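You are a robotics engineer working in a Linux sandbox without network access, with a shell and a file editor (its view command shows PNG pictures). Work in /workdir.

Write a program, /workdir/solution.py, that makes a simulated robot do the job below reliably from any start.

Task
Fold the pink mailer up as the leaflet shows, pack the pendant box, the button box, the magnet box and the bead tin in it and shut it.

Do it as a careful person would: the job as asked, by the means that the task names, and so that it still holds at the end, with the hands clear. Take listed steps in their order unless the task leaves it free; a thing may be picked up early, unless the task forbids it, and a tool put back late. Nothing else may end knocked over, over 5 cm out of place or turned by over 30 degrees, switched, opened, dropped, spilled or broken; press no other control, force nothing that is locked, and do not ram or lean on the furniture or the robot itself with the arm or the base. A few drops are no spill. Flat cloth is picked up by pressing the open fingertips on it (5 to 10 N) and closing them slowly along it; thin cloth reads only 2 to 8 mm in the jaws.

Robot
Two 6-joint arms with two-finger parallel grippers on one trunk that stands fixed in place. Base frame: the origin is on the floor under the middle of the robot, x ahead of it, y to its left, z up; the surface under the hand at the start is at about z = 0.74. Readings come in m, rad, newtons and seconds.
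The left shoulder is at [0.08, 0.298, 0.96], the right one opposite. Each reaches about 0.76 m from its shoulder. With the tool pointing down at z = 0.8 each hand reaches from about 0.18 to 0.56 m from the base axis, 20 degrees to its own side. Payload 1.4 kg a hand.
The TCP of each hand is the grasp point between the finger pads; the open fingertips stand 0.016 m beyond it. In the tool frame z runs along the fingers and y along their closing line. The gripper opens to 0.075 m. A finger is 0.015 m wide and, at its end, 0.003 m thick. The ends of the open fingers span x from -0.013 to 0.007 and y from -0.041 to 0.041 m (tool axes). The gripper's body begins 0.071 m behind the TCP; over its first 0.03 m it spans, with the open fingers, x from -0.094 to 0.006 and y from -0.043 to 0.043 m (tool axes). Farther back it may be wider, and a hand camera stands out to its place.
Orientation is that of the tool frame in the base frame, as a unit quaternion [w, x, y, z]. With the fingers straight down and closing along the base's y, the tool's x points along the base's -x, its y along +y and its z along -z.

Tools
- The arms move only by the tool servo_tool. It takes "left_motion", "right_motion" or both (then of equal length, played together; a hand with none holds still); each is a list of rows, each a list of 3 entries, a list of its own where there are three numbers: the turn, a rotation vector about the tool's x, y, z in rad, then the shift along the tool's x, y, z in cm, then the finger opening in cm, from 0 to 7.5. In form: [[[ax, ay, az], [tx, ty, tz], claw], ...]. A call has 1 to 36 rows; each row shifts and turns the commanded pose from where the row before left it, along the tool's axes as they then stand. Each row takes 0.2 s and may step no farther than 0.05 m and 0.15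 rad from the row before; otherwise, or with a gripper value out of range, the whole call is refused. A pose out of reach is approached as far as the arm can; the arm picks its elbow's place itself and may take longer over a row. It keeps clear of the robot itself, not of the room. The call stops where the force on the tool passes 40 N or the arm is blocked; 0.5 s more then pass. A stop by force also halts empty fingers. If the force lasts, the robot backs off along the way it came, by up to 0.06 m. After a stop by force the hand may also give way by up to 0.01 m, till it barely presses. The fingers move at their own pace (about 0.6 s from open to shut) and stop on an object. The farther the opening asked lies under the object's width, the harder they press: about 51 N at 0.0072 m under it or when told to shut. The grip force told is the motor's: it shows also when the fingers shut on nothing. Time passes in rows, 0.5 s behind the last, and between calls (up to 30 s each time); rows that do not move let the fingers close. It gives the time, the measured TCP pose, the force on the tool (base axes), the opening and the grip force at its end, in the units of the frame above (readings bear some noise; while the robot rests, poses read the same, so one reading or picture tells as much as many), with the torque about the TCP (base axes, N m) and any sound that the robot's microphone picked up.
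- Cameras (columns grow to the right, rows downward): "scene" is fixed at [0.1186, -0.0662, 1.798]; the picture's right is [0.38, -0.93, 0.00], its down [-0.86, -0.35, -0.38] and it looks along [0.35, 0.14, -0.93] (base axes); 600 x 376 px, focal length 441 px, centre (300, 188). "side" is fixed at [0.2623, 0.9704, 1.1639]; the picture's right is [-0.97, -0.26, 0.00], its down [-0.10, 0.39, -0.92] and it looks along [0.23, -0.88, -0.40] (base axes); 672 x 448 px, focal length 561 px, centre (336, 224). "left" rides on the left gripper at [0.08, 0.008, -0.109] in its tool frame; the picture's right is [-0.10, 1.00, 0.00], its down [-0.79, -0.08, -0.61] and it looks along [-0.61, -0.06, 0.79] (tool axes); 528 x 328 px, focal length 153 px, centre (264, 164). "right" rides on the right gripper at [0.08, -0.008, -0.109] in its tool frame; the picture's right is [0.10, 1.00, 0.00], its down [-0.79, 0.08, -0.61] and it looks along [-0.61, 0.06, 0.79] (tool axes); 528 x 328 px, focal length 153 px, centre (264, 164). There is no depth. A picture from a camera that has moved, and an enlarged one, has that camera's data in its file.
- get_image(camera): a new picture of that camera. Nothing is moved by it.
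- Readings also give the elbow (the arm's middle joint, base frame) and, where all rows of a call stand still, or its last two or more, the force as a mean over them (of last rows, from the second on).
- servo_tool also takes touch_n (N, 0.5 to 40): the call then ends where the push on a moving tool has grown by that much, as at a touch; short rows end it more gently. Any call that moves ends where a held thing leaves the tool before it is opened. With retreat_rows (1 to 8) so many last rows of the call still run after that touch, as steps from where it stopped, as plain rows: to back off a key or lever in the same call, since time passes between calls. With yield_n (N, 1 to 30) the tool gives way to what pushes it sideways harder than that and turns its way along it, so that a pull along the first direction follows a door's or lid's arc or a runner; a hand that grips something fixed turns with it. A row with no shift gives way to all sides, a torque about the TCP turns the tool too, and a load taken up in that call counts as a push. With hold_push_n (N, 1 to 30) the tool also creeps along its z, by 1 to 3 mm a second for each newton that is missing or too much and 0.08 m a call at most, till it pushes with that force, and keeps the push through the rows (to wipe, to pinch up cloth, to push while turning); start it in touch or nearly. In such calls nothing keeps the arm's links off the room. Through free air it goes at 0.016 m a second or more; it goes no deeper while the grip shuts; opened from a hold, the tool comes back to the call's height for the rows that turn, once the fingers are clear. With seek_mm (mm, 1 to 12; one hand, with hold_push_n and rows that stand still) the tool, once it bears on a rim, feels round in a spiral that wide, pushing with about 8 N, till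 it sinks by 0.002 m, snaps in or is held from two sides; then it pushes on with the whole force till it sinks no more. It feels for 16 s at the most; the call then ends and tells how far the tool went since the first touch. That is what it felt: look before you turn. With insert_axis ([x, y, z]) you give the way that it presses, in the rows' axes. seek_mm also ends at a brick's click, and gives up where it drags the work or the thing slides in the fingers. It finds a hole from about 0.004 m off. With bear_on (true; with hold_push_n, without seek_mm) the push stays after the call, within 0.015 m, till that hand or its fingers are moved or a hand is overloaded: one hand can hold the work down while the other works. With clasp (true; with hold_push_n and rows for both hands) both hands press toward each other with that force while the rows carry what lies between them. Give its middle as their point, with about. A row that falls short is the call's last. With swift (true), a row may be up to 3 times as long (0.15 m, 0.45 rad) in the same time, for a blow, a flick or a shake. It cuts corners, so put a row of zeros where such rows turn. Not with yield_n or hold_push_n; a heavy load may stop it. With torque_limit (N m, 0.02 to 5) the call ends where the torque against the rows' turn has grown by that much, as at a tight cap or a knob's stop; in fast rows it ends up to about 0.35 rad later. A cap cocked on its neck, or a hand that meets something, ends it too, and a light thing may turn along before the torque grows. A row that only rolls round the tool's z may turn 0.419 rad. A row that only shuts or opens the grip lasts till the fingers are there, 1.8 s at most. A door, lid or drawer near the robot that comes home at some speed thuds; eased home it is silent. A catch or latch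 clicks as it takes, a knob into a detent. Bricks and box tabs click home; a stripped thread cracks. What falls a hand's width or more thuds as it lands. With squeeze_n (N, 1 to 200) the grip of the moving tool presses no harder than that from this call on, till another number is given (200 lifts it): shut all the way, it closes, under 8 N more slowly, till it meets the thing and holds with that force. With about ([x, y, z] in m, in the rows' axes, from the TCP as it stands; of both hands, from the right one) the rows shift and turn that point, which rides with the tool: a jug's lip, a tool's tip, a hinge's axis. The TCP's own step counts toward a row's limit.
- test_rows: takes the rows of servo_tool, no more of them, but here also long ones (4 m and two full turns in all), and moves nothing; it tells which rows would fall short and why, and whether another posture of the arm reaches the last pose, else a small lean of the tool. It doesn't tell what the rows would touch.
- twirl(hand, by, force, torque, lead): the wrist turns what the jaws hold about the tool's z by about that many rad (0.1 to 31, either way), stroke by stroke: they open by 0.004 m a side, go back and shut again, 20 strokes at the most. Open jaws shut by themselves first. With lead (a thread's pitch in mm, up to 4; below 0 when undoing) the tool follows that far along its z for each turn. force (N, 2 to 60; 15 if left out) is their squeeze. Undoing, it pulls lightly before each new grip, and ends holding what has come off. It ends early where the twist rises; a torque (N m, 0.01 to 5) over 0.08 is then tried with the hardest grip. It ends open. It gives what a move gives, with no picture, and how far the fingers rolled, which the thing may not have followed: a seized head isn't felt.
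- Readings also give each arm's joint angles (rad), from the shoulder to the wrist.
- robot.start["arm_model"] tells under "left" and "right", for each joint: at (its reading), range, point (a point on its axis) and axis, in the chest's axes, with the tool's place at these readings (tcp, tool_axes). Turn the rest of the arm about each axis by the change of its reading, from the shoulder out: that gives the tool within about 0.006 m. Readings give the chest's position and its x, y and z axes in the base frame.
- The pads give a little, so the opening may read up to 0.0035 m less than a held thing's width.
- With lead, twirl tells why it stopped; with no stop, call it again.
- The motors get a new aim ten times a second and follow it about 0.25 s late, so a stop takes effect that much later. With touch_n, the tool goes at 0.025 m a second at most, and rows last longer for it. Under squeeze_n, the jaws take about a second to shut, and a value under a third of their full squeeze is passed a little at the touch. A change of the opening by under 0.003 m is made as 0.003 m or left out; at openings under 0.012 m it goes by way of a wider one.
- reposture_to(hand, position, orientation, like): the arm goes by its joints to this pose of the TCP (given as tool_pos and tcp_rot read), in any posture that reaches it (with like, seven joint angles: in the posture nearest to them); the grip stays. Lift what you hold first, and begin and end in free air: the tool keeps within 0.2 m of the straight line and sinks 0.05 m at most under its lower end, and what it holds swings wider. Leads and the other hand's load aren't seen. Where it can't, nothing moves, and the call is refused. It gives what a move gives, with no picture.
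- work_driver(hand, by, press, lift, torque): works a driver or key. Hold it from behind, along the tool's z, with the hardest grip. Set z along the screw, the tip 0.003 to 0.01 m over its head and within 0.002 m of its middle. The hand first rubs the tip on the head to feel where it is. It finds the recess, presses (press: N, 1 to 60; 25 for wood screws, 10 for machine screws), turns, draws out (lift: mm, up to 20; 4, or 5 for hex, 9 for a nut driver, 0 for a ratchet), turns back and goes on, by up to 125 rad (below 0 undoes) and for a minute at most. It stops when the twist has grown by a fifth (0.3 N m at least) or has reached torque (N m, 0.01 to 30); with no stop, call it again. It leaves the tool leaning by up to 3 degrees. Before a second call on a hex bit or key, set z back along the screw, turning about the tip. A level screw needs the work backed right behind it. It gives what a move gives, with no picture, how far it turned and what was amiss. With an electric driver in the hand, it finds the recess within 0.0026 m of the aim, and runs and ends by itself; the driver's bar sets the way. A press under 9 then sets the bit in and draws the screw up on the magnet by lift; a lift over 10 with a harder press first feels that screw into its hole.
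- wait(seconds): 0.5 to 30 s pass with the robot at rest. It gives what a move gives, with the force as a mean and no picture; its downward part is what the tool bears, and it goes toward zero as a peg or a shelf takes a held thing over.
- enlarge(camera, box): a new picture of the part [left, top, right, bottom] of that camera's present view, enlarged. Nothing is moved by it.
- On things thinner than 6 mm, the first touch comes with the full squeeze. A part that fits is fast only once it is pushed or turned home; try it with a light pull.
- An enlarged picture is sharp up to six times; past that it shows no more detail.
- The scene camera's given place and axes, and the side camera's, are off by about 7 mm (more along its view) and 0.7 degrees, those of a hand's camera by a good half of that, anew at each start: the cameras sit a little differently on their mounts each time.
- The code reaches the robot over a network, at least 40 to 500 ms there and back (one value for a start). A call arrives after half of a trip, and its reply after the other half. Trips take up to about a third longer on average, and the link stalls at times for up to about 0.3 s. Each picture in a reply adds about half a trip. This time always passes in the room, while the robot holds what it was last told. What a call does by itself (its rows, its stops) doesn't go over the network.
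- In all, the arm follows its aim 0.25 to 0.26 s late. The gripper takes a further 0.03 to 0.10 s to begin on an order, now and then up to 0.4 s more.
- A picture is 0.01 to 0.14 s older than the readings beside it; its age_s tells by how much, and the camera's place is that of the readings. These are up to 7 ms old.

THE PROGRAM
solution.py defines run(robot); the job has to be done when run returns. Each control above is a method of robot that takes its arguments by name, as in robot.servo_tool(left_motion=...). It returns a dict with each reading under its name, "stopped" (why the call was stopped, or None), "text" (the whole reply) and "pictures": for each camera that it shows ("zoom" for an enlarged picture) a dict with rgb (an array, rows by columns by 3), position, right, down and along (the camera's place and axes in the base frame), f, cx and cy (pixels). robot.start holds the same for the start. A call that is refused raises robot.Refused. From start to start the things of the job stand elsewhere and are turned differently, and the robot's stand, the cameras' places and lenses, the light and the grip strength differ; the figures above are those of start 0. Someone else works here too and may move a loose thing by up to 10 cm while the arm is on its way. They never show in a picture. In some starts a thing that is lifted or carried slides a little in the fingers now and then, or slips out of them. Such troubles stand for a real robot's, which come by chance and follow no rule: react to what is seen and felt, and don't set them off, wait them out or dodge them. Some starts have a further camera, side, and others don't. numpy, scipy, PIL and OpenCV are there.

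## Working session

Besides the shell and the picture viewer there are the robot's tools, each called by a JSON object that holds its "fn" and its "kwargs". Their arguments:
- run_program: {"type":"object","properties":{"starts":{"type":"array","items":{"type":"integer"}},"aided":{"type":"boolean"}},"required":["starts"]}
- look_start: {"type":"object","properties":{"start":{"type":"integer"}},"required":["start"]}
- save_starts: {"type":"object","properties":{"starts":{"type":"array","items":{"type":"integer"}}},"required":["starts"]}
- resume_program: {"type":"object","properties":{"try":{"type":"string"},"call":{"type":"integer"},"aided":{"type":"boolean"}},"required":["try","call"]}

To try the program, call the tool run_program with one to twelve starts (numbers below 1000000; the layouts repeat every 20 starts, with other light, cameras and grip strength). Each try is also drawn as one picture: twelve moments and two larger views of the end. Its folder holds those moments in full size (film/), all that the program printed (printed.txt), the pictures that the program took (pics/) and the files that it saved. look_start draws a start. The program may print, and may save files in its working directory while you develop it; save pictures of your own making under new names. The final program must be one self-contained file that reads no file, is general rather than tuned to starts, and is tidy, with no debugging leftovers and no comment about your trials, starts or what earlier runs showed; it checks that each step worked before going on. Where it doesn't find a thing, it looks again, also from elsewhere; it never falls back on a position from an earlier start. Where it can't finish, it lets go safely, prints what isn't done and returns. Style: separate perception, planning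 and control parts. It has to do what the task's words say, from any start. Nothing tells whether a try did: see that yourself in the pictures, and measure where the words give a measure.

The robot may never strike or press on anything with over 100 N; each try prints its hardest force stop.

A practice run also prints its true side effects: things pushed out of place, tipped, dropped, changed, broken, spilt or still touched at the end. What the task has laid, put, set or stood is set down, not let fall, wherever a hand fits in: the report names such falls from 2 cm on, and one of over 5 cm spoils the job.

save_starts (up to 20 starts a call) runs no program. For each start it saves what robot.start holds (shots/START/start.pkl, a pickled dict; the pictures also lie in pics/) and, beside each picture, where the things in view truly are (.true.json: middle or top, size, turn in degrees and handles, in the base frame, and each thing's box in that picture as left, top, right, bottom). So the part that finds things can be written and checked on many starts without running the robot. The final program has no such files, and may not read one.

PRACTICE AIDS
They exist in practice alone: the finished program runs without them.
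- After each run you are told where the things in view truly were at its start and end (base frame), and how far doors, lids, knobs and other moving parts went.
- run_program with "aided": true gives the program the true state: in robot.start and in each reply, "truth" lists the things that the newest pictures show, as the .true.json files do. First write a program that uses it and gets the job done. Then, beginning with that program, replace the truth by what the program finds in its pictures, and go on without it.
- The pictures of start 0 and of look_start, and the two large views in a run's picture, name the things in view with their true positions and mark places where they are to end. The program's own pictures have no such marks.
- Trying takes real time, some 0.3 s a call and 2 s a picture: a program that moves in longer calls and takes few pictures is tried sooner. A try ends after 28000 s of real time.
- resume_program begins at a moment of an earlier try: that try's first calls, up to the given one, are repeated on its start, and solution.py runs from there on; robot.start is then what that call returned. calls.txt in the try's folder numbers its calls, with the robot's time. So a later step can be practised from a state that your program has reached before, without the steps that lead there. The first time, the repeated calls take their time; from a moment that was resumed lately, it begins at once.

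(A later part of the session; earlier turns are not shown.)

```bash
cd /workdir && wc -l src/*.py dev/*.py && cat src/00_head.py src/10_geometry.py
```

```text
    10 src/00_head.py
   279 src/10_geometry.py
   361 src/20_vision.py
    76 src/25_table.py
    86 src/30_eyes.py
   293 src/35_plan.py
   122 src/40_arms.py
   153 src/50_moves.py
   165 src/55_pack.py
   272 src/60_fold.py
    70 src/70_close.py
    32 src/80_job.py
    13 dev/an_or.py
    79 dev/card.py
    31 dev/chk.py
   126 dev/devx.py
    80 dev/dry.py
    27 dev/e1.py
    19 dev/e2.py
    14 dev/e3.py
    14 dev/e4.py
    15 dev/fo.py
    22 dev/gen_or.py
    18 dev/geom.py
    12 dev/it.py
    14 dev/kin0.py
   133 dev/lib0.py
    42 dev/main.py
    20 dev/maps.py
    80 dev/model.py
    18 dev/mont.py
   302 dev/old_fold.py
     9 dev/ov.py
    13 dev/p1.py
    30 dev/rect0.py
    35 dev/restpose.py
    19 dev/scan.py
    13 dev/t1.py
    24 dev/t2.py
    23 dev/t3.py
    22 dev/t4.py
    43 dev/t5.py
     9 dev/vs.py
    21 dev/x1.py
    23 dev/x2.py
    59 dev/x3.py
    15 dev/x4.py
  3356 total
"""Fold the pink mailer, pack the four small things in it and shut it."""
import re
from collections import namedtuple

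import cv2
import numpy as np
from scipy import linalg, ndimage, optimize
from scipy.spatial import ConvexHull
from scipy.spatial.transform import Rotation


# ----------------------------------------------------------------------------
# Geometry. Lengths are in mm and angles in degrees; only class Arms and class
# View deal in the robot's own units.
# ----------------------------------------------------------------------------

HANDS = ("left", "right")
SIDE = {"left": -1, "right": 1}  # the hand's side along the mailer's x
OTHER = {"left": "right", "right": "left"}
UP = np.array([0.0, 0.0, 1.0])
TABLE = 740.0

Pose = namedtuple("Pose", "p R w")  # TCP, tool axes (columns), finger opening


class Failure(Exception):
    """A step that could not be done."""


def vec(*values):
    return np.array(values, float)


def unit(v):
    return np.asarray(v, float) / np.linalg.norm(v)


def sin(a):
    return np.sin(np.radians(a))


def cos(a):
    return np.cos(np.radians(a))


def tan(a):
    return np.tan(np.radians(a))


def wrap(a, period=360):
    return (a + period / 2) % period - period / 2


def turn(rotvec):
    return Rotation.from_rotvec(np.radians(rotvec)).as_matrix()


def turn_between(Ra, Rb):
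    """The rotation vector, in the axes Ra, that takes Ra to Rb."""
    return np.degrees(Rotation.from_matrix(Ra.T @ Rb).as_rotvec())


def axes(z, x):
    """A frame with this z, and its x as near to the given one as may be."""
    z = unit(z)
    x = unit(x - z * (z @ x))
    return np.c_[x, np.cross(z, x), z]


def rigid(R=np.eye(3), p=(0, 0, 0)):
    T = np.eye(4)
    T[:3, :3], T[:3, 3] = R, p
    return T


def apply(T, points):
    return np.asarray(points, float) @ T[:3, :3].T + T[:3, 3]


def between(a, b, share):
    """The pose this share of the way from a to b."""
    return Pose(a.p + share * (b.p - a.p), a.R @ turn(share * turn_between(a.R, b.R)), b.w)


def shifted(pose, by, w=None):
    return Pose(pose.p + by, pose.R, pose.w if w is None else w)


def moved(T, pose):
    return Pose(apply(T, pose.p), T[:3, :3] @ pose.R, pose.w)


def nudge(values, pivot):
    """The transform that turns by values[3:] about the pivot and shifts by values[:3]."""
    R = turn(values[3:])
    return rigid(R, pivot - R @ pivot + values[:3])


# ---- the arms

FINGERTIP = vec(2, 0, 16)  # in tool axes, fingers shut
PALM = vec(6, 0, -71)  # the edge of the gripper's body, between the fingers
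WRIST = vec(44, 0, 166.3)  # from the wrist's centre to the TCP, in tool axes
TOOL_DOWN = np.diag([-1.0, 1.0, -1.0])
JOINT_LOW = vec(-147.8, -88, 2, -88, -88, -118)
JOINT_HIGH = vec(147.8, 118, 175, 88, 88, 118)
STIFFNESS = vec(180, 350, 240, 14, 16, 9.5) * 1000  # of the joints, N mm per rad


def shoulder(hand):
    return vec(60, -300 * SIDE[hand], 960)


def joints_for(hand, pose):
    """The joint angles of a pose, and how far (degrees) they are from a limit."""
    wrist = pose.p - pose.R @ WRIST - shoulder(hand)
    base = np.degrees(np.arctan2(wrist[1], wrist[0]))
    local = turn(-base * UP) @ pose.R @ TOOL_DOWN
    pitch, swing, roll = Rotation.from_matrix(local).as_euler("YXZ", degrees=True)
    out = np.hypot(wrist[0], wrist[1]) - 20 + 74 * sin(pitch)
    up = wrist[2] + 74 * cos(pitch)
    upper, fore, span = 264, np.hypot(245, 60), np.hypot(out, up)
    bend = np.degrees(np.arccos(np.clip((span**2 - upper**2 - fore**2) / (2 * upper * fore), -1, 1)))
    lift = np.degrees(np.arctan2(out, up) - np.arctan2(fore * sin(bend), upper + fore * cos(bend)))
    elbow = bend + np.degrees(np.arctan2(60, 245))
    q = vec(base, lift, elbow, pitch - lift - elbow + 180, swing, roll)
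    return q, min((q - JOINT_LOW).min(), (JOINT_HIGH - q).min(), (upper + fore - span) / 2)


def links(hand, q):
    """The frames of the six links, each with its origin on its joint's axis, and the tool's."""
    steps = ((shoulder(hand), q[0] * UP), ((20, 0, 0), (0, q[1], 0)), ((0, 0, 264), (0, q[2], 0)),
             ((-60, 0, 245), (0, q[3] - 180, 0)), ((0, 0, -74), (q[4], 0, 0)), ((0, 0, 0), q[5] * UP))
    frames, T = [], np.eye(4)
    for offset, rotation in steps:
        T = T @ rigid(turn(rotation), offset)
        frames.append(T)
    return frames + [T @ rigid(TOOL_DOWN, TOOL_DOWN @ WRIST)]


def jacobian(hand, q, point):
    """How a point of the tool shifts (mm) and the tool turns (rad) per rad of each joint."""
    spins = [T[:3, axis] for T, axis in zip(links(hand, q), (2, 1, 1, 1, 0, 2))]
    return np.array([np.r_[np.cross(spin, point - T[:3, 3]), spin] for T, spin in zip(links(hand, q), spins)]).T


def misreading(hand, q, errors):
    """From the tool's pose as read to the true one. errors: the shoulder's shift and the joints' offsets."""
    return rigid(p=errors[:3]) @ links(hand, q + errors[3:])[-1] @ np.linalg.inv(links(hand, q)[-1])


def fingertip(pose, finger=0):
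    """The tip of finger +1 or -1 (by the tool's y), or the middle between them."""
    return pose.p + pose.R @ (FINGERTIP + vec(0, finger * pose.w / 2, 0))


def within_joints(hand, pose, margin=4.0):
    """The pose, turned about its fingertip as far as the wrist's joints need."""
    q, low, high = joints_for(hand, pose)[0], JOINT_LOW + (0, 0, 0, margin, margin, margin), JOINT_HIGH - (0, 0, 0, margin, margin, margin)
    if ((low < q) & (q < high))[3:].all():
        return pose

    def reached(q):
        tool = links(hand, q)[-1]
        return Pose(tool[:3, 3], tool[:3, :3], pose.w)

    def misses(q):
        return np.r_[10 * (fingertip(reached(q)) - fingertip(pose)), turn_between(pose.R, reached(q).R)]

    return reached(optimize.least_squares(misses, np.clip(q, low + 0.1, high - 0.1), bounds=(low, high), xtol=1e-4).x)


def loaded(hand, pose, force, finger=0, point=None):
    """What to tell the soft arm, so that it stands at the pose while a fingertip, or a point of the tool, exerts the force."""
    q = joints_for(hand, pose)[0]
    give = jacobian(hand, q, fingertip(pose, finger) if point is None else pose.p + pose.R @ point)[:3].T @ force / STIFFNESS
    free, told = links(hand, q)[-1], links(hand, q + np.degrees(give))[-1]
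    return Pose(pose.p + told[:3, 3] - free[:3, 3], told[:3, :3], pose.w)


# ---- the mailer. Its frame: x along the front wall, y toward the lid, z up.

BOARD = 3.0
FRONT, RIM, SIDE_FOLD, EAR_FOLD, WING_FOLD = 51.5, 128.8, 83.2, 79.8, 72.0
TUCK_FOLD, TOP_FOLD, INNER_FOLD, INNER_EDGE = 228.0, 160.3, 167.1, 241.5
WALL = RIM - FRONT
HUB = vec(0, 47, 0)  # the flat blank needs the least room when it turns about this point

Panel = namedtuple("Panel", "parent fold outward outline")


def make_panels():
    """Each panel's parent, a point of its fold, the way it extends, and its outline when flat."""
    def mirrored(points, sx=1, sy=1):
        return np.array(points, float) * (sx, sy)

    def about_x(half):
        return np.r_[mirrored(half), mirrored(half, sx=-1)[::-1]]

    def about_y(half):
        return np.r_[mirrored(half), mirrored(half, sy=-1)[::-1]]

    ear = [(80, 55), (123, 55), (127, 59), (127, 110.5), (103, 125), (80, 127)]
    wing = [(72, 223.5), (140, 198.5), (140, 174.5), (127, 160), (116.5, 150), (98, 138.5), (82, 133), (72, 131.5)]
    tuck = [(67.5, TUCK_FOLD), (67.5, 281), (66, 289), (61.6, 295), (55, 299.5), (47.5, 301)]
    panels = {
        "base": Panel(None, (0, FRONT), (0, -1), about_x([(SIDE_FOLD, -FRONT), (SIDE_FOLD, FRONT)])),
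        "front": Panel("base", (0, -FRONT), (0, -1), about_x([(80.5, -FRONT), (80.5, -RIM)])),
        "back": Panel("base", (0, FRONT), (0, 1), about_x([(80.5, FRONT), (80.5, RIM)])),
        "lid": Panel("back", (0, RIM), (0, 1), about_x([(72.7, RIM), (72.7, TUCK_FOLD)])),
        "tuck": Panel("lid", (0, TUCK_FOLD), (0, 1), about_x(tuck)),
    }
    for hand, s in SIDE.items():
        for name, parent, fold, outline in (
                ("front ear", "front", EAR_FOLD, mirrored(ear, sy=-1)),
                ("back ear", "back", EAR_FOLD, ear),
                ("wing", "lid", WING_FOLD, wing),
                ("outer", "base", SIDE_FOLD, about_y([(SIDE_FOLD, 53), (TOP_FOLD, 53)])),
                ("top", hand + " outer", TOP_FOLD, about_y([(TOP_FOLD, 53), (INNER_FOLD, 49)])),
                ("inner", hand + " top", INNER_FOLD, about_y([(INNER_FOLD, 48.7), (INNER_EDGE, 46)]))):
            panels[f"{hand} {name}"] = Panel(parent, (s * fold, 0), (s, 0), mirrored(outline, sx=s))
    return panels


PANELS = make_panels()


def side_panels(hand):
    return [f"{hand} {name}" for name in ("outer", "top", "inner", "front ear", "back ear")]


def hanging_on(name):
    """A panel and all that turn with it."""
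    return [name] + [other for child, panel in PANELS.items() if panel.parent == name for other in hanging_on(child)]


class Mailer:
    """Where the mailer lies and how far each of its panels is folded. The base's fold is how far it rocks on its back edge."""

    def __init__(self, origin, yaw, folds=None):
        self.origin, self.yaw = vec(*origin), float(yaw)
        self.folds = dict.fromkeys(PANELS, 0.0)
        self.folds.update(folds or {})

    def copy(self):
        return Mailer(self.origin, self.yaw, self.folds)

    def folded(self, folds):
        return Mailer(self.origin, self.yaw, {**self.folds, **folds})

    def frame(self):
        return rigid(turn(self.yaw * UP), self.origin)

    def world(self, point):
        return apply(self.frame(), point)

    def direction(self, v):
        return turn(self.yaw * UP) @ np.asarray(v, float)

    def local(self, point):
        return (np.asarray(point, float) - self.origin) @ turn(self.yaw * UP)

    def corners(self):
        """The corners of each panel, in the world."""
        frames = self.panel_frames()
        return [apply(frames[name], np.pad(panel.outline, ((0, 0), (0, 1)))) for name, panel in PANELS.items()]

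    def panel_frames(self):
        """For each panel, the transform from the flat blank's frame to the world."""
        frames = {None: self.frame()}
        turns = turn([vec(outward[1], -outward[0], 0) * self.folds[name] for name, (_, _, outward, _) in PANELS.items()])
        for (name, panel), R in zip(PANELS.items(), turns):
            pivot = vec(*panel.fold, BOARD / 2)
            frames[name] = frames[panel.parent] @ rigid(R, pivot - R @ pivot)
        return frames

    def tool(self, tip, pointing, camera, w=0.0, finger=0, panel=None):
        """The pose with a fingertip at tip. All is given in the mailer's frame, or as on a panel of the flat blank."""
        R = axes(pointing, vec(*camera))
        pose = Pose(tip - R @ (FINGERTIP + vec(0, finger * w / 2, 0)), R, float(w))
        return moved(self.panel_frames()[panel] if panel else self.frame(), pose)


# ---- the things to pack, in the order of the task: length and width of each. They are all equally high.

ITEMS = {"pendant box": (64, 46), "button box": (58, 44), "magnet box": (50, 50), "bead tin": (48, 48)}
ITEM_HEIGHT, TIN_LABEL = 16.0, 41.0

Item = namedtuple("Item", "name xy yaw score")
```

```bash
cd /workdir && cat src/50_moves.py src/60_fold.py
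```

```text
FOLDING_PLACE = 430.0  # how far ahead the mailer is held once its walls stand


class Moves:
    """The moves that several steps share. Places and directions are given in the mailer's frame."""

    def __init__(self, robot):
        self.arms = Arms(robot)
        self.eyes = Eyes(self.arms)
        self.box = self.table = self.clear = None
        self.items, self.doubts = {}, []
        self.locked = []  # the panels of the finished side walls
        self.busy = set()  # the hands that hold or press the mailer
        self.holder = self.held = self.held_at = None  # the hand that keeps it in place, its pose, and where it grips

    def exerting(self, hand, pose, force, finger=0):
        return loaded(hand, pose, self.box.direction(force), finger)

    def look(self, *doubtful):
        """Takes the free hands aside and looks at the mailer. If it doesn't show, both hands let go and look from elsewhere."""
        for lookout in (None, None) + LOOKOUTS:
            free = [hand for hand in HANDS if hand not in self.busy]
            self.arms.move({hand: [over_table(hand, *lookout) if lookout else at_rest(self.box, hand)] for hand in free})
            box = self.eyes.follow(self.box, doubtful, self.locked, free)
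            if box:
                self.box = box
                self.held_at = self.holder and box.local(self.arms.tip(self.holder))
                return
            self.withdraw(*self.busy)
        raise Failure("lost sight of the mailer")

    def achieve(self, panel, good, enough, step, *arguments):
        """Repeats a step till the cameras show its fold at a good angle. At the last try, enough will do."""
        for _ in range(3):
            if self.box.folds[panel] >= good:
                return
            self.attempt(step, *arguments)
            self.look(panel)
        if self.box.folds[panel] < enough:
            raise Failure("the %s stays at %.0f degrees" % (panel, self.box.folds[panel]))

    def attempt(self, step, *arguments):
        """Tells whether a step went through. If not, both hands draw back."""
        try:
            step(*arguments)
            return True
        except Failure as failure:
            print("Drawing back:", failure)
            self.withdraw(*HANDS)
            return False

    def withdraw(self, *hands):
        """Opens the fingers and draws them back along their own way, whatever they touch."""
        for hand in sorted(hands, key=lambda hand: hand in self.busy):
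            pose = self.arms.pose(hand)
            w = max(pose.w, 30) if hand in self.busy else pose.w
            for way in ([backed(pose, 2, w)], [backed(pose, 50, w)], [shifted(backed(pose, 55, w), 60 * UP)]):
                self.arms.go(hand, *way, speed=100, may_stop=True)
            self.release(hand)

    def release(self, hand):
        self.busy.discard(hand)
        if hand == self.holder:
            self.holder = None

    def pin(self, hand, x, y, lean, forward=0, force=(0, 0, -24), above=80):
        """Presses the card to the table with shut fingers."""
        pose = pinning(self.box, hand, x, y, lean, forward)
        self.arms.go(hand, shifted(pose, above * UP), shifted(pose, 12 * UP))
        self.arms.go(hand, pose, self.exerting(hand, pose, force), speed=60)
        say(self, "pin", hand)

    def grip(self, hand, pose, w=44.0, depth=50.0):
        """Comes in along the open fingers and shuts them on the card."""
        self.arms.go(hand, shifted(backed(pose, depth + 5, w), 40 * UP), backed(pose, depth, w), backed(pose, 0, w))
        self.busy.add(hand)
        self.arms.go(hand, pose, squeeze_n=FULL_SQUEEZE)
        say(self, "gripped", hand)
        self.check_grip(hand)

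    def check_grip(self, hand):
        if not 1.0 < self.arms.as_read(hand).w < 13:
            raise Failure("the %s hand has no hold of the card" % hand)

    def let_go(self, hand, w=36.0, depth=45.0):
        pose = self.arms.pose(hand)
        self.arms.go(hand, backed(pose, 0, w))
        self.arms.go(hand, backed(pose, depth, w), shifted(backed(pose, depth + 5, w), 45 * UP))
        self.release(hand)

    def lift_off(self, *hands, height=110):
        poses = {hand: self.arms.pose(hand)._replace(w=self.arms.aim(hand).w) for hand in hands}
        self.arms.move({hand: [shifted(pose, 3 * UP), shifted(pose, height * UP)] for hand, pose in poses.items()})
        self.busy -= set(hands)

    def hold(self, hand, x=FOLDING_PLACE):
        """Holds the mailer in place by a finished side wall, or else by the front wall."""
        def grasp(box):
            return on_side_wall(box, hand, 0, 12, 46) if hand + " outer" in self.locked else on_front_wall(box, hand)

        if self.holder != hand:
            self.grip(hand, grasp(self.box))
            if self.holder:
                self.let_go(self.holder)
            self.holder, self.held_at = hand, None
        goal = in_place(self.box, x)
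        if not is_near(self.box, goal, 12, 3):
            self.arms.go(hand, grasp(goal), speed=100)
            self.box, self.held_at = goal, None
        if self.held_at is None:
            self.held = self.arms.aim(hand)
            self.look()

    def track(self):
        """The mailer goes with the hand that holds it."""
        self.box.origin[:2] += (self.arms.tip(self.holder) - self.box.world(self.held_at))[:2]

    def against_hold(self, hand, poses, forces, finger=0, **options):
        """Takes a hand through poses in which it exerts these forces, while the other hand bears them."""
        forces = np.broadcast_to(forces, (len(poses), 3))
        self.arms.move({hand: [self.exerting(hand, pose, force, finger) for pose, force in zip(poses, forces)],
                        self.holder: [self.exerting(self.holder, self.held, -force) for force in forces]}, **options)

    def slide(self, goal, press=6.0):
        """Drags the flat blank to a new place with a fingertip of each hand."""
        arms, start = self.arms, self.box
        steps = 2 + int(max(abs(wrap(goal.yaw - start.yaw)) / 12, np.linalg.norm(goal.origin - start.origin) / 45))
        stages = slide_stages(start, goal, steps)
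        spots = {hand: finger_spot(hand, stages, self.table.front) for hand in HANDS}
        ways = {hand: [Pose(stage.world(spots[hand]), axes((0.1, 0.33 * s, -1), (-1, 0, 0)), 0.0) for stage in stages]
                for hand, s in SIDE.items()}
        ways = {hand: [shifted(pose, -pose.R @ FINGERTIP) for pose in way] for hand, way in ways.items()}
        arms.move({hand: [shifted(way[0], 100 * UP), shifted(way[0], 12 * UP)] for hand, way in ways.items()})
        arms.move({hand: [loaded(hand, way[0], -press / 2 * UP)] for hand, way in ways.items()}, speed=50)
        say(self, "slide down", *HANDS)
        bias = {hand: -1.5 * UP for hand in HANDS}
        for k in list(range(1, steps)) + [steps - 1] * 2:
            misses = {hand: (fingertip(way[k]) - arms.tip(hand)) * (1, 1, 0) for hand, way in ways.items()}
            if k == steps - 1 and max(map(np.linalg.norm, misses.values())) < 4:
                break
            poses = {}
            for hand, way in ways.items():
                bias[hand] = bias[hand] + np.clip((arms.force(hand)[2] - press - 2) / 3.5, -2, 2) * UP
                poses[hand] = [loaded(hand, shifted(way[k], bias[hand] + 2 * UP), press * (0.7 * unit(way[k].p - way[k - 1].p) - UP))]
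            arms.move(poses, speed=100)
            for hand, way in ways.items():
                bias[hand] = bias[hand] + np.clip(0.7 * (fingertip(way[k]) - arms.tip(hand)), -10, 10) * (1, 1, 0)
            self.box = stages[k]
            say(self, "slid", *HANDS)
        self.box = stages[-1]
        self.lift_off(*HANDS)


BACK_PLACE, FRONT_PLACE = 345.0, 445.0  # how far ahead the blank lies while that wall is raised


class Folding(Packing):
    """Steps 1 to 5 of the leaflet."""

    def crease_side(self, hand, goal=95.0, push=8.0, w=50.0):
        """Lifts the flat inner wall by the friction of one finger's pad against its edge, and so creases its fold."""
        arms, s, radius, edge = self.arms, SIDE[hand], 77.5, INNER_EDGE - 4
        finger, (y, forward) = -s, (22, 0) if hand == "left" else (-22, 16)
        if hand == "left":
            self.place_blank()
            self.pin("right", 20, 22, 16, 0, (-4, 0, -26))
        else:
            self.bring_to(FRONT_PLACE)
            self.pin("left", -15, -12, 18, 20, (4, 0, -26))

        def at(out, up, inward=0.0, upward=0.0, lean=12.0):
            pose = self.box.tool((s * out, y, up), (-s * tan(lean), tan(forward), -1), FRONTWARD, w, finger)
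            return self.exerting(hand, pose, (-s * inward, 0, upward), finger)

        arms.go(hand, at(INNER_EDGE + 10, 100), at(INNER_EDGE + 10, 10))
        arms.go(hand, at(INNER_EDGE + 9, 0), at(INNER_EDGE + 9, 0, 0, -7), speed=50)
        table = self.box.local(arms.tip(hand, finger))[2]
        say(self, "table %.1f" % table, (hand, finger))
        arms.go(hand, at(INNER_EDGE + 7, table, 2, -2), at(edge, table, 3, -3), at(edge, table, push, -4), speed=50)
        say(self, "edge", (hand, finger))

        def lifted(a):
            """From 40 degrees on, the finger may slip down behind the wall."""
            along, across = np.interp(a, (0, 15, 35, 45, 60, 95), (push, 14, 14, 8, 3, 0)), 1.8 * min(1, a / 20)
            r = np.interp(a, (38, 55, 95), (radius, 73, 70))
            return at(edge - radius + r * cos(a) + np.interp(a, (40, 95), (0, 7)), table + r * sin(a),
                      along * cos(a) + across * sin(a), across * cos(a) - along * sin(a), np.interp(a, (0, 25, 36, 55, 95), (12, 2, 2, 20, 24)))

        arms.go(hand, at(edge, table, push, -2), *[lifted(a) for a in (2, 5, 10, 20, 30)], speed=70)
        say(self, "lift 30", (hand, finger))
        for a in (42, 52, 62):
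            arms.go(hand, lifted(a - 5), lifted(a), speed=60)
            say(self, "lift %d" % a, (hand, finger))
        arms.go(hand, *[lifted(a) for a in np.linspace(70, goal, 4)], speed=80)
        arms.wait(2)
        say(self, "creased", (hand, finger))
        arms.go(hand, at(225, 70, lean=24), at(245, 85, lean=22), at(255, 130, lean=20))
        self.lift_off(OTHER[hand])
        self.box.folds[hand + " inner"] = 38

    def carry(self, x):
        """Moves the blank by the left hand's hold on its inner wall."""
        self.box = in_place(self.box, x)
        self.arms.go("left", on_handle(self.box), speed=100)
        self.arms.settle("left", on_handle(self.box), rounds=1)
        say(self, "carried", "left")

    def bring_to(self, x):
        if not is_near(self.box, in_place(self.box, x), 20, 6):
            self.grip("left", on_handle(self.box))
            self.carry(x)
            self.let_go("left")
            self.look()

    def crease_wall(self, wall):
        self.grip("left", on_handle(self.box))
        self.carry(FRONT_PLACE if wall == "front" else self.first_place().origin[0])
        self.crease_by_ear(wall, 66)
        if wall == "back":
            self.carry(BACK_PLACE)
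        self.let_go("left")

    def crease_by_ear(self, wall, goal, bend=45.0, slope=17.0):
        """The left hand lifts the blank, so that the right one can pinch an ear and turn the wall up by it."""
        arms, box = self.arms, self.box
        ready = offset(box, on_ear(box, wall, 0, bend, 50, 6), (6, 0, 0))
        aside = offset(box, ready, (50, 0, 8))
        arms.move({"left": [on_handle(box), on_handle(box, 0, slope)], "right": [shifted(aside, 110 * UP), shifted(aside, 60 * UP)]})
        tipped(self, slope)
        arms.go("right", aside, ready, speed=100)
        say(self, "astride", "left", "right")
        moving(self, wall)
        tipped(self, 0)
        arms.move({"left": [on_handle(box)], "right": [on_ear(box, wall, 0, bend, 50, 2)]}, speed=120)
        self.busy.add("right")
        arms.go("right", *[on_ear(box, wall, 0, bend, w, 2) for w in (40, 30, 20, 10)], on_ear(box, wall, 0, bend), squeeze_n=FULL_SQUEEZE)
        arms.wait(0.5)
        self.check_grip("right")
        say(self, "ear held", "left", "right")
        arms.go("right", *[shifted(on_ear(box, wall, a, bend), -UP) for a in np.linspace(0, goal, 9)[1:]], speed=100)
        arms.wait(3)
        say(self, wall + " creased", "left", "right")
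        rest = (goal - 15) * 0.62
        arms.go("right", on_ear(box, wall, rest + 15, bend), on_ear(box, wall, rest + 4, bend - 12), speed=100)
        self.let_go("right", depth=38)
        box.folds.update({wall: rest - 3, f"right {wall} ear": 0.7 * (bend - 15)})
        moving(self)

    def overfold(self, pose_at, goal, force):
        """The right hand presses a wall down toward the base, and stays till the fold has taken a set."""
        arms = self.arms
        arms.go("right", loaded("right", pose_at(141), -force / 2 * UP), loaded("right", pose_at(goal), -force * UP), speed=40)
        for _ in range(4):
            arms.wait(1)
            high = arms.tip("right")[2] - fingertip(pose_at(goal))[2]
            say(self, "high %.0f" % high, "right")
            if high > 1.5:
                arms.shift("right", -min(high, 6) * UP, speed=40)
        arms.wait(2)
        say(self, "dwelt", "right", "left")

    def lean_lid(self, hand, goal, way):
        """Turns the upright back wall to an angle by its lid: forward (way 1) or back (way -1)."""
        arms, box, s = self.arms, self.box, SIDE[hand]
        ready = against_lid(box, hand, box.folds["back"] - 10 * way, way)
        arms.go(hand, offset(box, ready, (s * 140, 0, 0)), ready)
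        moving(self, "back")
        arms.go(hand, against_lid(box, hand, goal, way), speed=60)
        say(self, "leant", hand)
        arms.go(hand, ready, offset(box, ready, (s * 140, 0, 0)))
        box.folds["back"] = min(goal, 91)
        moving(self)

    def raise_back(self):
        self.bring_to(BACK_PLACE)
        arms, box, start = self.arms, self.box, self.box.folds["back"]

        def at(a):
            return behind_back_wall(box, a)

        self.pin("left", -145, 0, 28)
        under = at(start - 8)
        arms.go("right", offset(box, under, (150, -60, 50)), offset(box, under, (120, 0, 0)), under)
        moving(self, "back")
        angles = [start + 5] + [a for a in (45, 60, 70, 80, 90, 100, 110, 118, 125, 132) if a > start + 10]
        arms.go("right", *[self.exerting("right", at(a), np.interp(a, (100, 132), (1.3, 4)) * vec(0, -sin(a), cos(a))) for a in angles], speed=120)
        say(self, "back 132", "right")
        self.overfold(at, 155, 14)
        arms.go("right", *[at(a) for a in (132, 125, 118, 105, 90, 75)], offset(box, at(75), (170, 0, 0)))
        box.folds.update({"back": 95, "left back ear": -25, "right back ear": -22})
        moving(self)
        self.lean_lid("right", 80, -1)
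        self.lift_off("left")

    def raise_front(self):
        self.bring_to(FRONT_PLACE)
        arms, box, start = self.arms, self.box, self.box.folds["front"]

        def at(a):
            return before_front_wall(box, a)

        self.pin("left", -145, 0, 28)
        arms.go("right", offset(box, at(start), (0, -10, 100)), offset(box, at(start), (0, -18, 25)), offset(box, at(start), (0, -14, 0)))
        moving(self, "front")
        angles = [start] + [a for a in (45, 58, 70, 80, 90, 105, 120, 132) if a > start + 5]
        arms.go("right", *[self.exerting("right", at(a), 4 * vec(0, sin(a), cos(a))) for a in angles], speed=80)
        say(self, "front 132", "right")
        self.overfold(at, 152, 10)
        arms.go("right", *[at(a) for a in (130, 110, 90, 75)], offset(box, at(75), (0, -10, 80)))
        box.folds.update({"front": 87, "left front ear": -12, "right front ear": -8})
        moving(self)
        self.lift_off("left")

    def push_round(self, hand, pose_at, angles, force=2.0, dwell=4.0):
        """Takes a fingertip along an arc against a fold, and stays at its end while the fold takes a set."""
        arms = self.arms
        self.track()
        along = [unit(fingertip(pose_at(a + 1)) - fingertip(pose_at(a))) for a in angles]
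        arms.go(hand, *[loaded(hand, pose_at(a), force * way) for a, way in zip(angles, along)], speed=70)
        say(self, "pushed to %d" % angles[-1], hand)
        self.track()
        arms.settle(hand, pose_at(angles[-1]))
        arms.wait(dwell)
        say(self, "dwelt", hand, OTHER[hand])

    def start_back_ear(self, hand, goal=105.0):
        self.hold(OTHER[hand])
        arms, box, s = self.arms, self.box, SIDE[hand]
        start = box.folds[hand + " back ear"] - 8
        behind = under_wing(box, hand, start, 22)
        arms.go(hand, offset(box, behind, (s * 65, 0, 100)), offset(box, behind, (s * 60, 0, 20)), behind)
        moving(self, hand + " back ear")
        self.push_round(hand, lambda a: under_wing(box, hand, a), np.linspace(start, goal, 9), dwell=2)
        clear = under_wing(box, hand, 45, 12)
        arms.go(hand, under_wing(box, hand, 75), clear, offset(box, clear, (s * 45, 0, 25)), offset(box, clear, (s * 60, -20, 80)))
        box.folds[hand + " back ear"] = 56
        moving(self)

    def fold_ear(self, hand, wall):
        self.hold(OTHER[hand])
        arms, box, ear = self.arms, self.box, f"{hand} {wall} ear"
        start = box.folds[ear]
        goal = (162 if wall == "back" else 148) + (6 if start > 72 else 0)
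        ready = outside_ear(box, hand, wall, min(start, 80), 13)
        arms.go(hand, offset(box, backed(ready, 80), (0, 0, 30)), backed(ready, 70), ready)
        moving(self, ear)
        self.push_round(hand, lambda a: outside_ear(box, hand, wall, a), np.linspace(start, goal, 2 + int((goal - start) / 18)))
        clear = outside_ear(box, hand, wall, 85, 10)
        arms.go(hand, *[outside_ear(box, hand, wall, a) for a in (130, 110, 95)], clear, backed(clear, 80), speed=120)
        box.folds[ear] = 93
        moving(self)

    def right_back_wall(self, hand):
        self.hold(OTHER[hand])
        self.lean_lid(hand, 97, 1)

    def crease_outer(self, hand, goal=78.0):
        """Turns the outer wall up by the creased inner one."""
        self.hold(OTHER[hand])
        arms, box, s = self.arms, self.box, SIDE[hand]
        fold = box.folds[hand + " top"] + box.folds[hand + " inner"]
        self.grip(hand, on_inner(box, hand, box.folds[hand + " outer"], max(fold, 30)))
        moving(self, hand + " outer")
        angles = np.linspace(0, goal, 8)[1:]
        self.against_hold(hand, [on_inner(box, hand, a, 34 - a / 6) for a in angles], [1.5 * vec(-s * sin(a), 0, cos(a)) for a in angles], speed=120)
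        arms.wait(3)
        say(self, "outer creased", hand, OTHER[hand])
        self.against_hold(hand, [on_inner(box, hand, a, 34 - a / 6) for a in (66, 55, 44)], (0, 0, 0), speed=120)
        self.let_go(hand, depth=35)
        say(self, "let go", hand)
        box.folds.update(with_side(box, hand, 41, 27).folds)
        moving(self)

    def roll_side(self, hand):
        """Raises the outer wall, turns the inner one over the ears, and squeezes the two together."""
        self.hold(OTHER[hand])
        arms, box, s = self.arms, self.box, SIDE[hand]
        ready = offset(box, scooping(box, hand, 42), (s * 100, 0, 0))
        arms.go(hand, offset(box, ready, (0, 0, 60)), ready)
        moving(self, hand + " outer")
        self.against_hold(hand, [scooping(box, hand, 42)], (-s * 1.5, 0, 0), -s, speed=100)
        say(self, "scoop", (hand, -s), OTHER[hand])
        self.against_hold(hand, [scooping(box, hand, a) for a in (52, 62, 72, 81, 90)], [(-s * f, 0, 0) for f in (2, 2.5, 3, 3.5, 4)], -s, speed=70)
        say(self, "scooped", (hand, -s), OTHER[hand])
        self.track()
        self.against_hold(hand, [squeezing(box, hand, fold) for fold in (95, 105, 120, 135, 150, 160)], (-s * 3, 0, 0), -s, speed=70)
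        self.track()
        self.against_hold(hand, [over_side_wall(box, hand, w, z) for w, z in ((26, 27), (16, 24))], (-s * 1, 0, 0), speed=60)
        self.track()
        say(self, "rolled", hand, OTHER[hand])
        moving(self)
        self.lock_side(hand)

    def lock_side(self, hand):
        """Squeezes the rolled wall lightly, which brings its tab over the slot, and presses it down with the palm."""
        arms, box = self.arms, self.box

        def pressing(force, roll, w=0.0):
            return loaded(hand, over_side_wall(box, hand, w, 9, roll), -force * UP, point=PALM)

        arms.heard = ""
        for squeeze, roll in ((5, 2), (8, 3), (3, 5)):
            arms.go(hand, over_side_wall(box, hand, 16, 18, roll), speed=40)
            arms.go(hand, over_side_wall(box, hand, 0, 18, roll), squeeze_n=squeeze, may_stop=True)
            arms.wait(0.5)
            say(self, "closed", hand, OTHER[hand])
            for force in (2, 8, 14, 19, 23):
                stopped = arms.go(hand, pressing(force, roll), speed=40, may_stop=True)
                say(self, "press %s" % force, hand)
                if stopped or "click" in arms.heard:
                    break
            if "click" in arms.heard:
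                arms.go(hand, pressing(force, 0, 12), pressing(22, 0, 12), speed=40, may_stop=True)
                arms.wait(3)
                say(self, "pressed home", hand)
            arms.go(hand, pressing(0, 0), over_side_wall(box, hand, 16, 13), speed=80, squeeze_n=FULL_SQUEEZE)
            arms.go(hand, over_side_wall(box, hand, 16, 22), speed=40)
            say(self, "eased", hand)
            if "click" in arms.heard:
                box.folds.update({name: 90.0 for name in side_panels(hand)})
                self.locked += side_panels(hand)
                return
        raise Failure("the tab of the %s wall did not click home" % hand)
```

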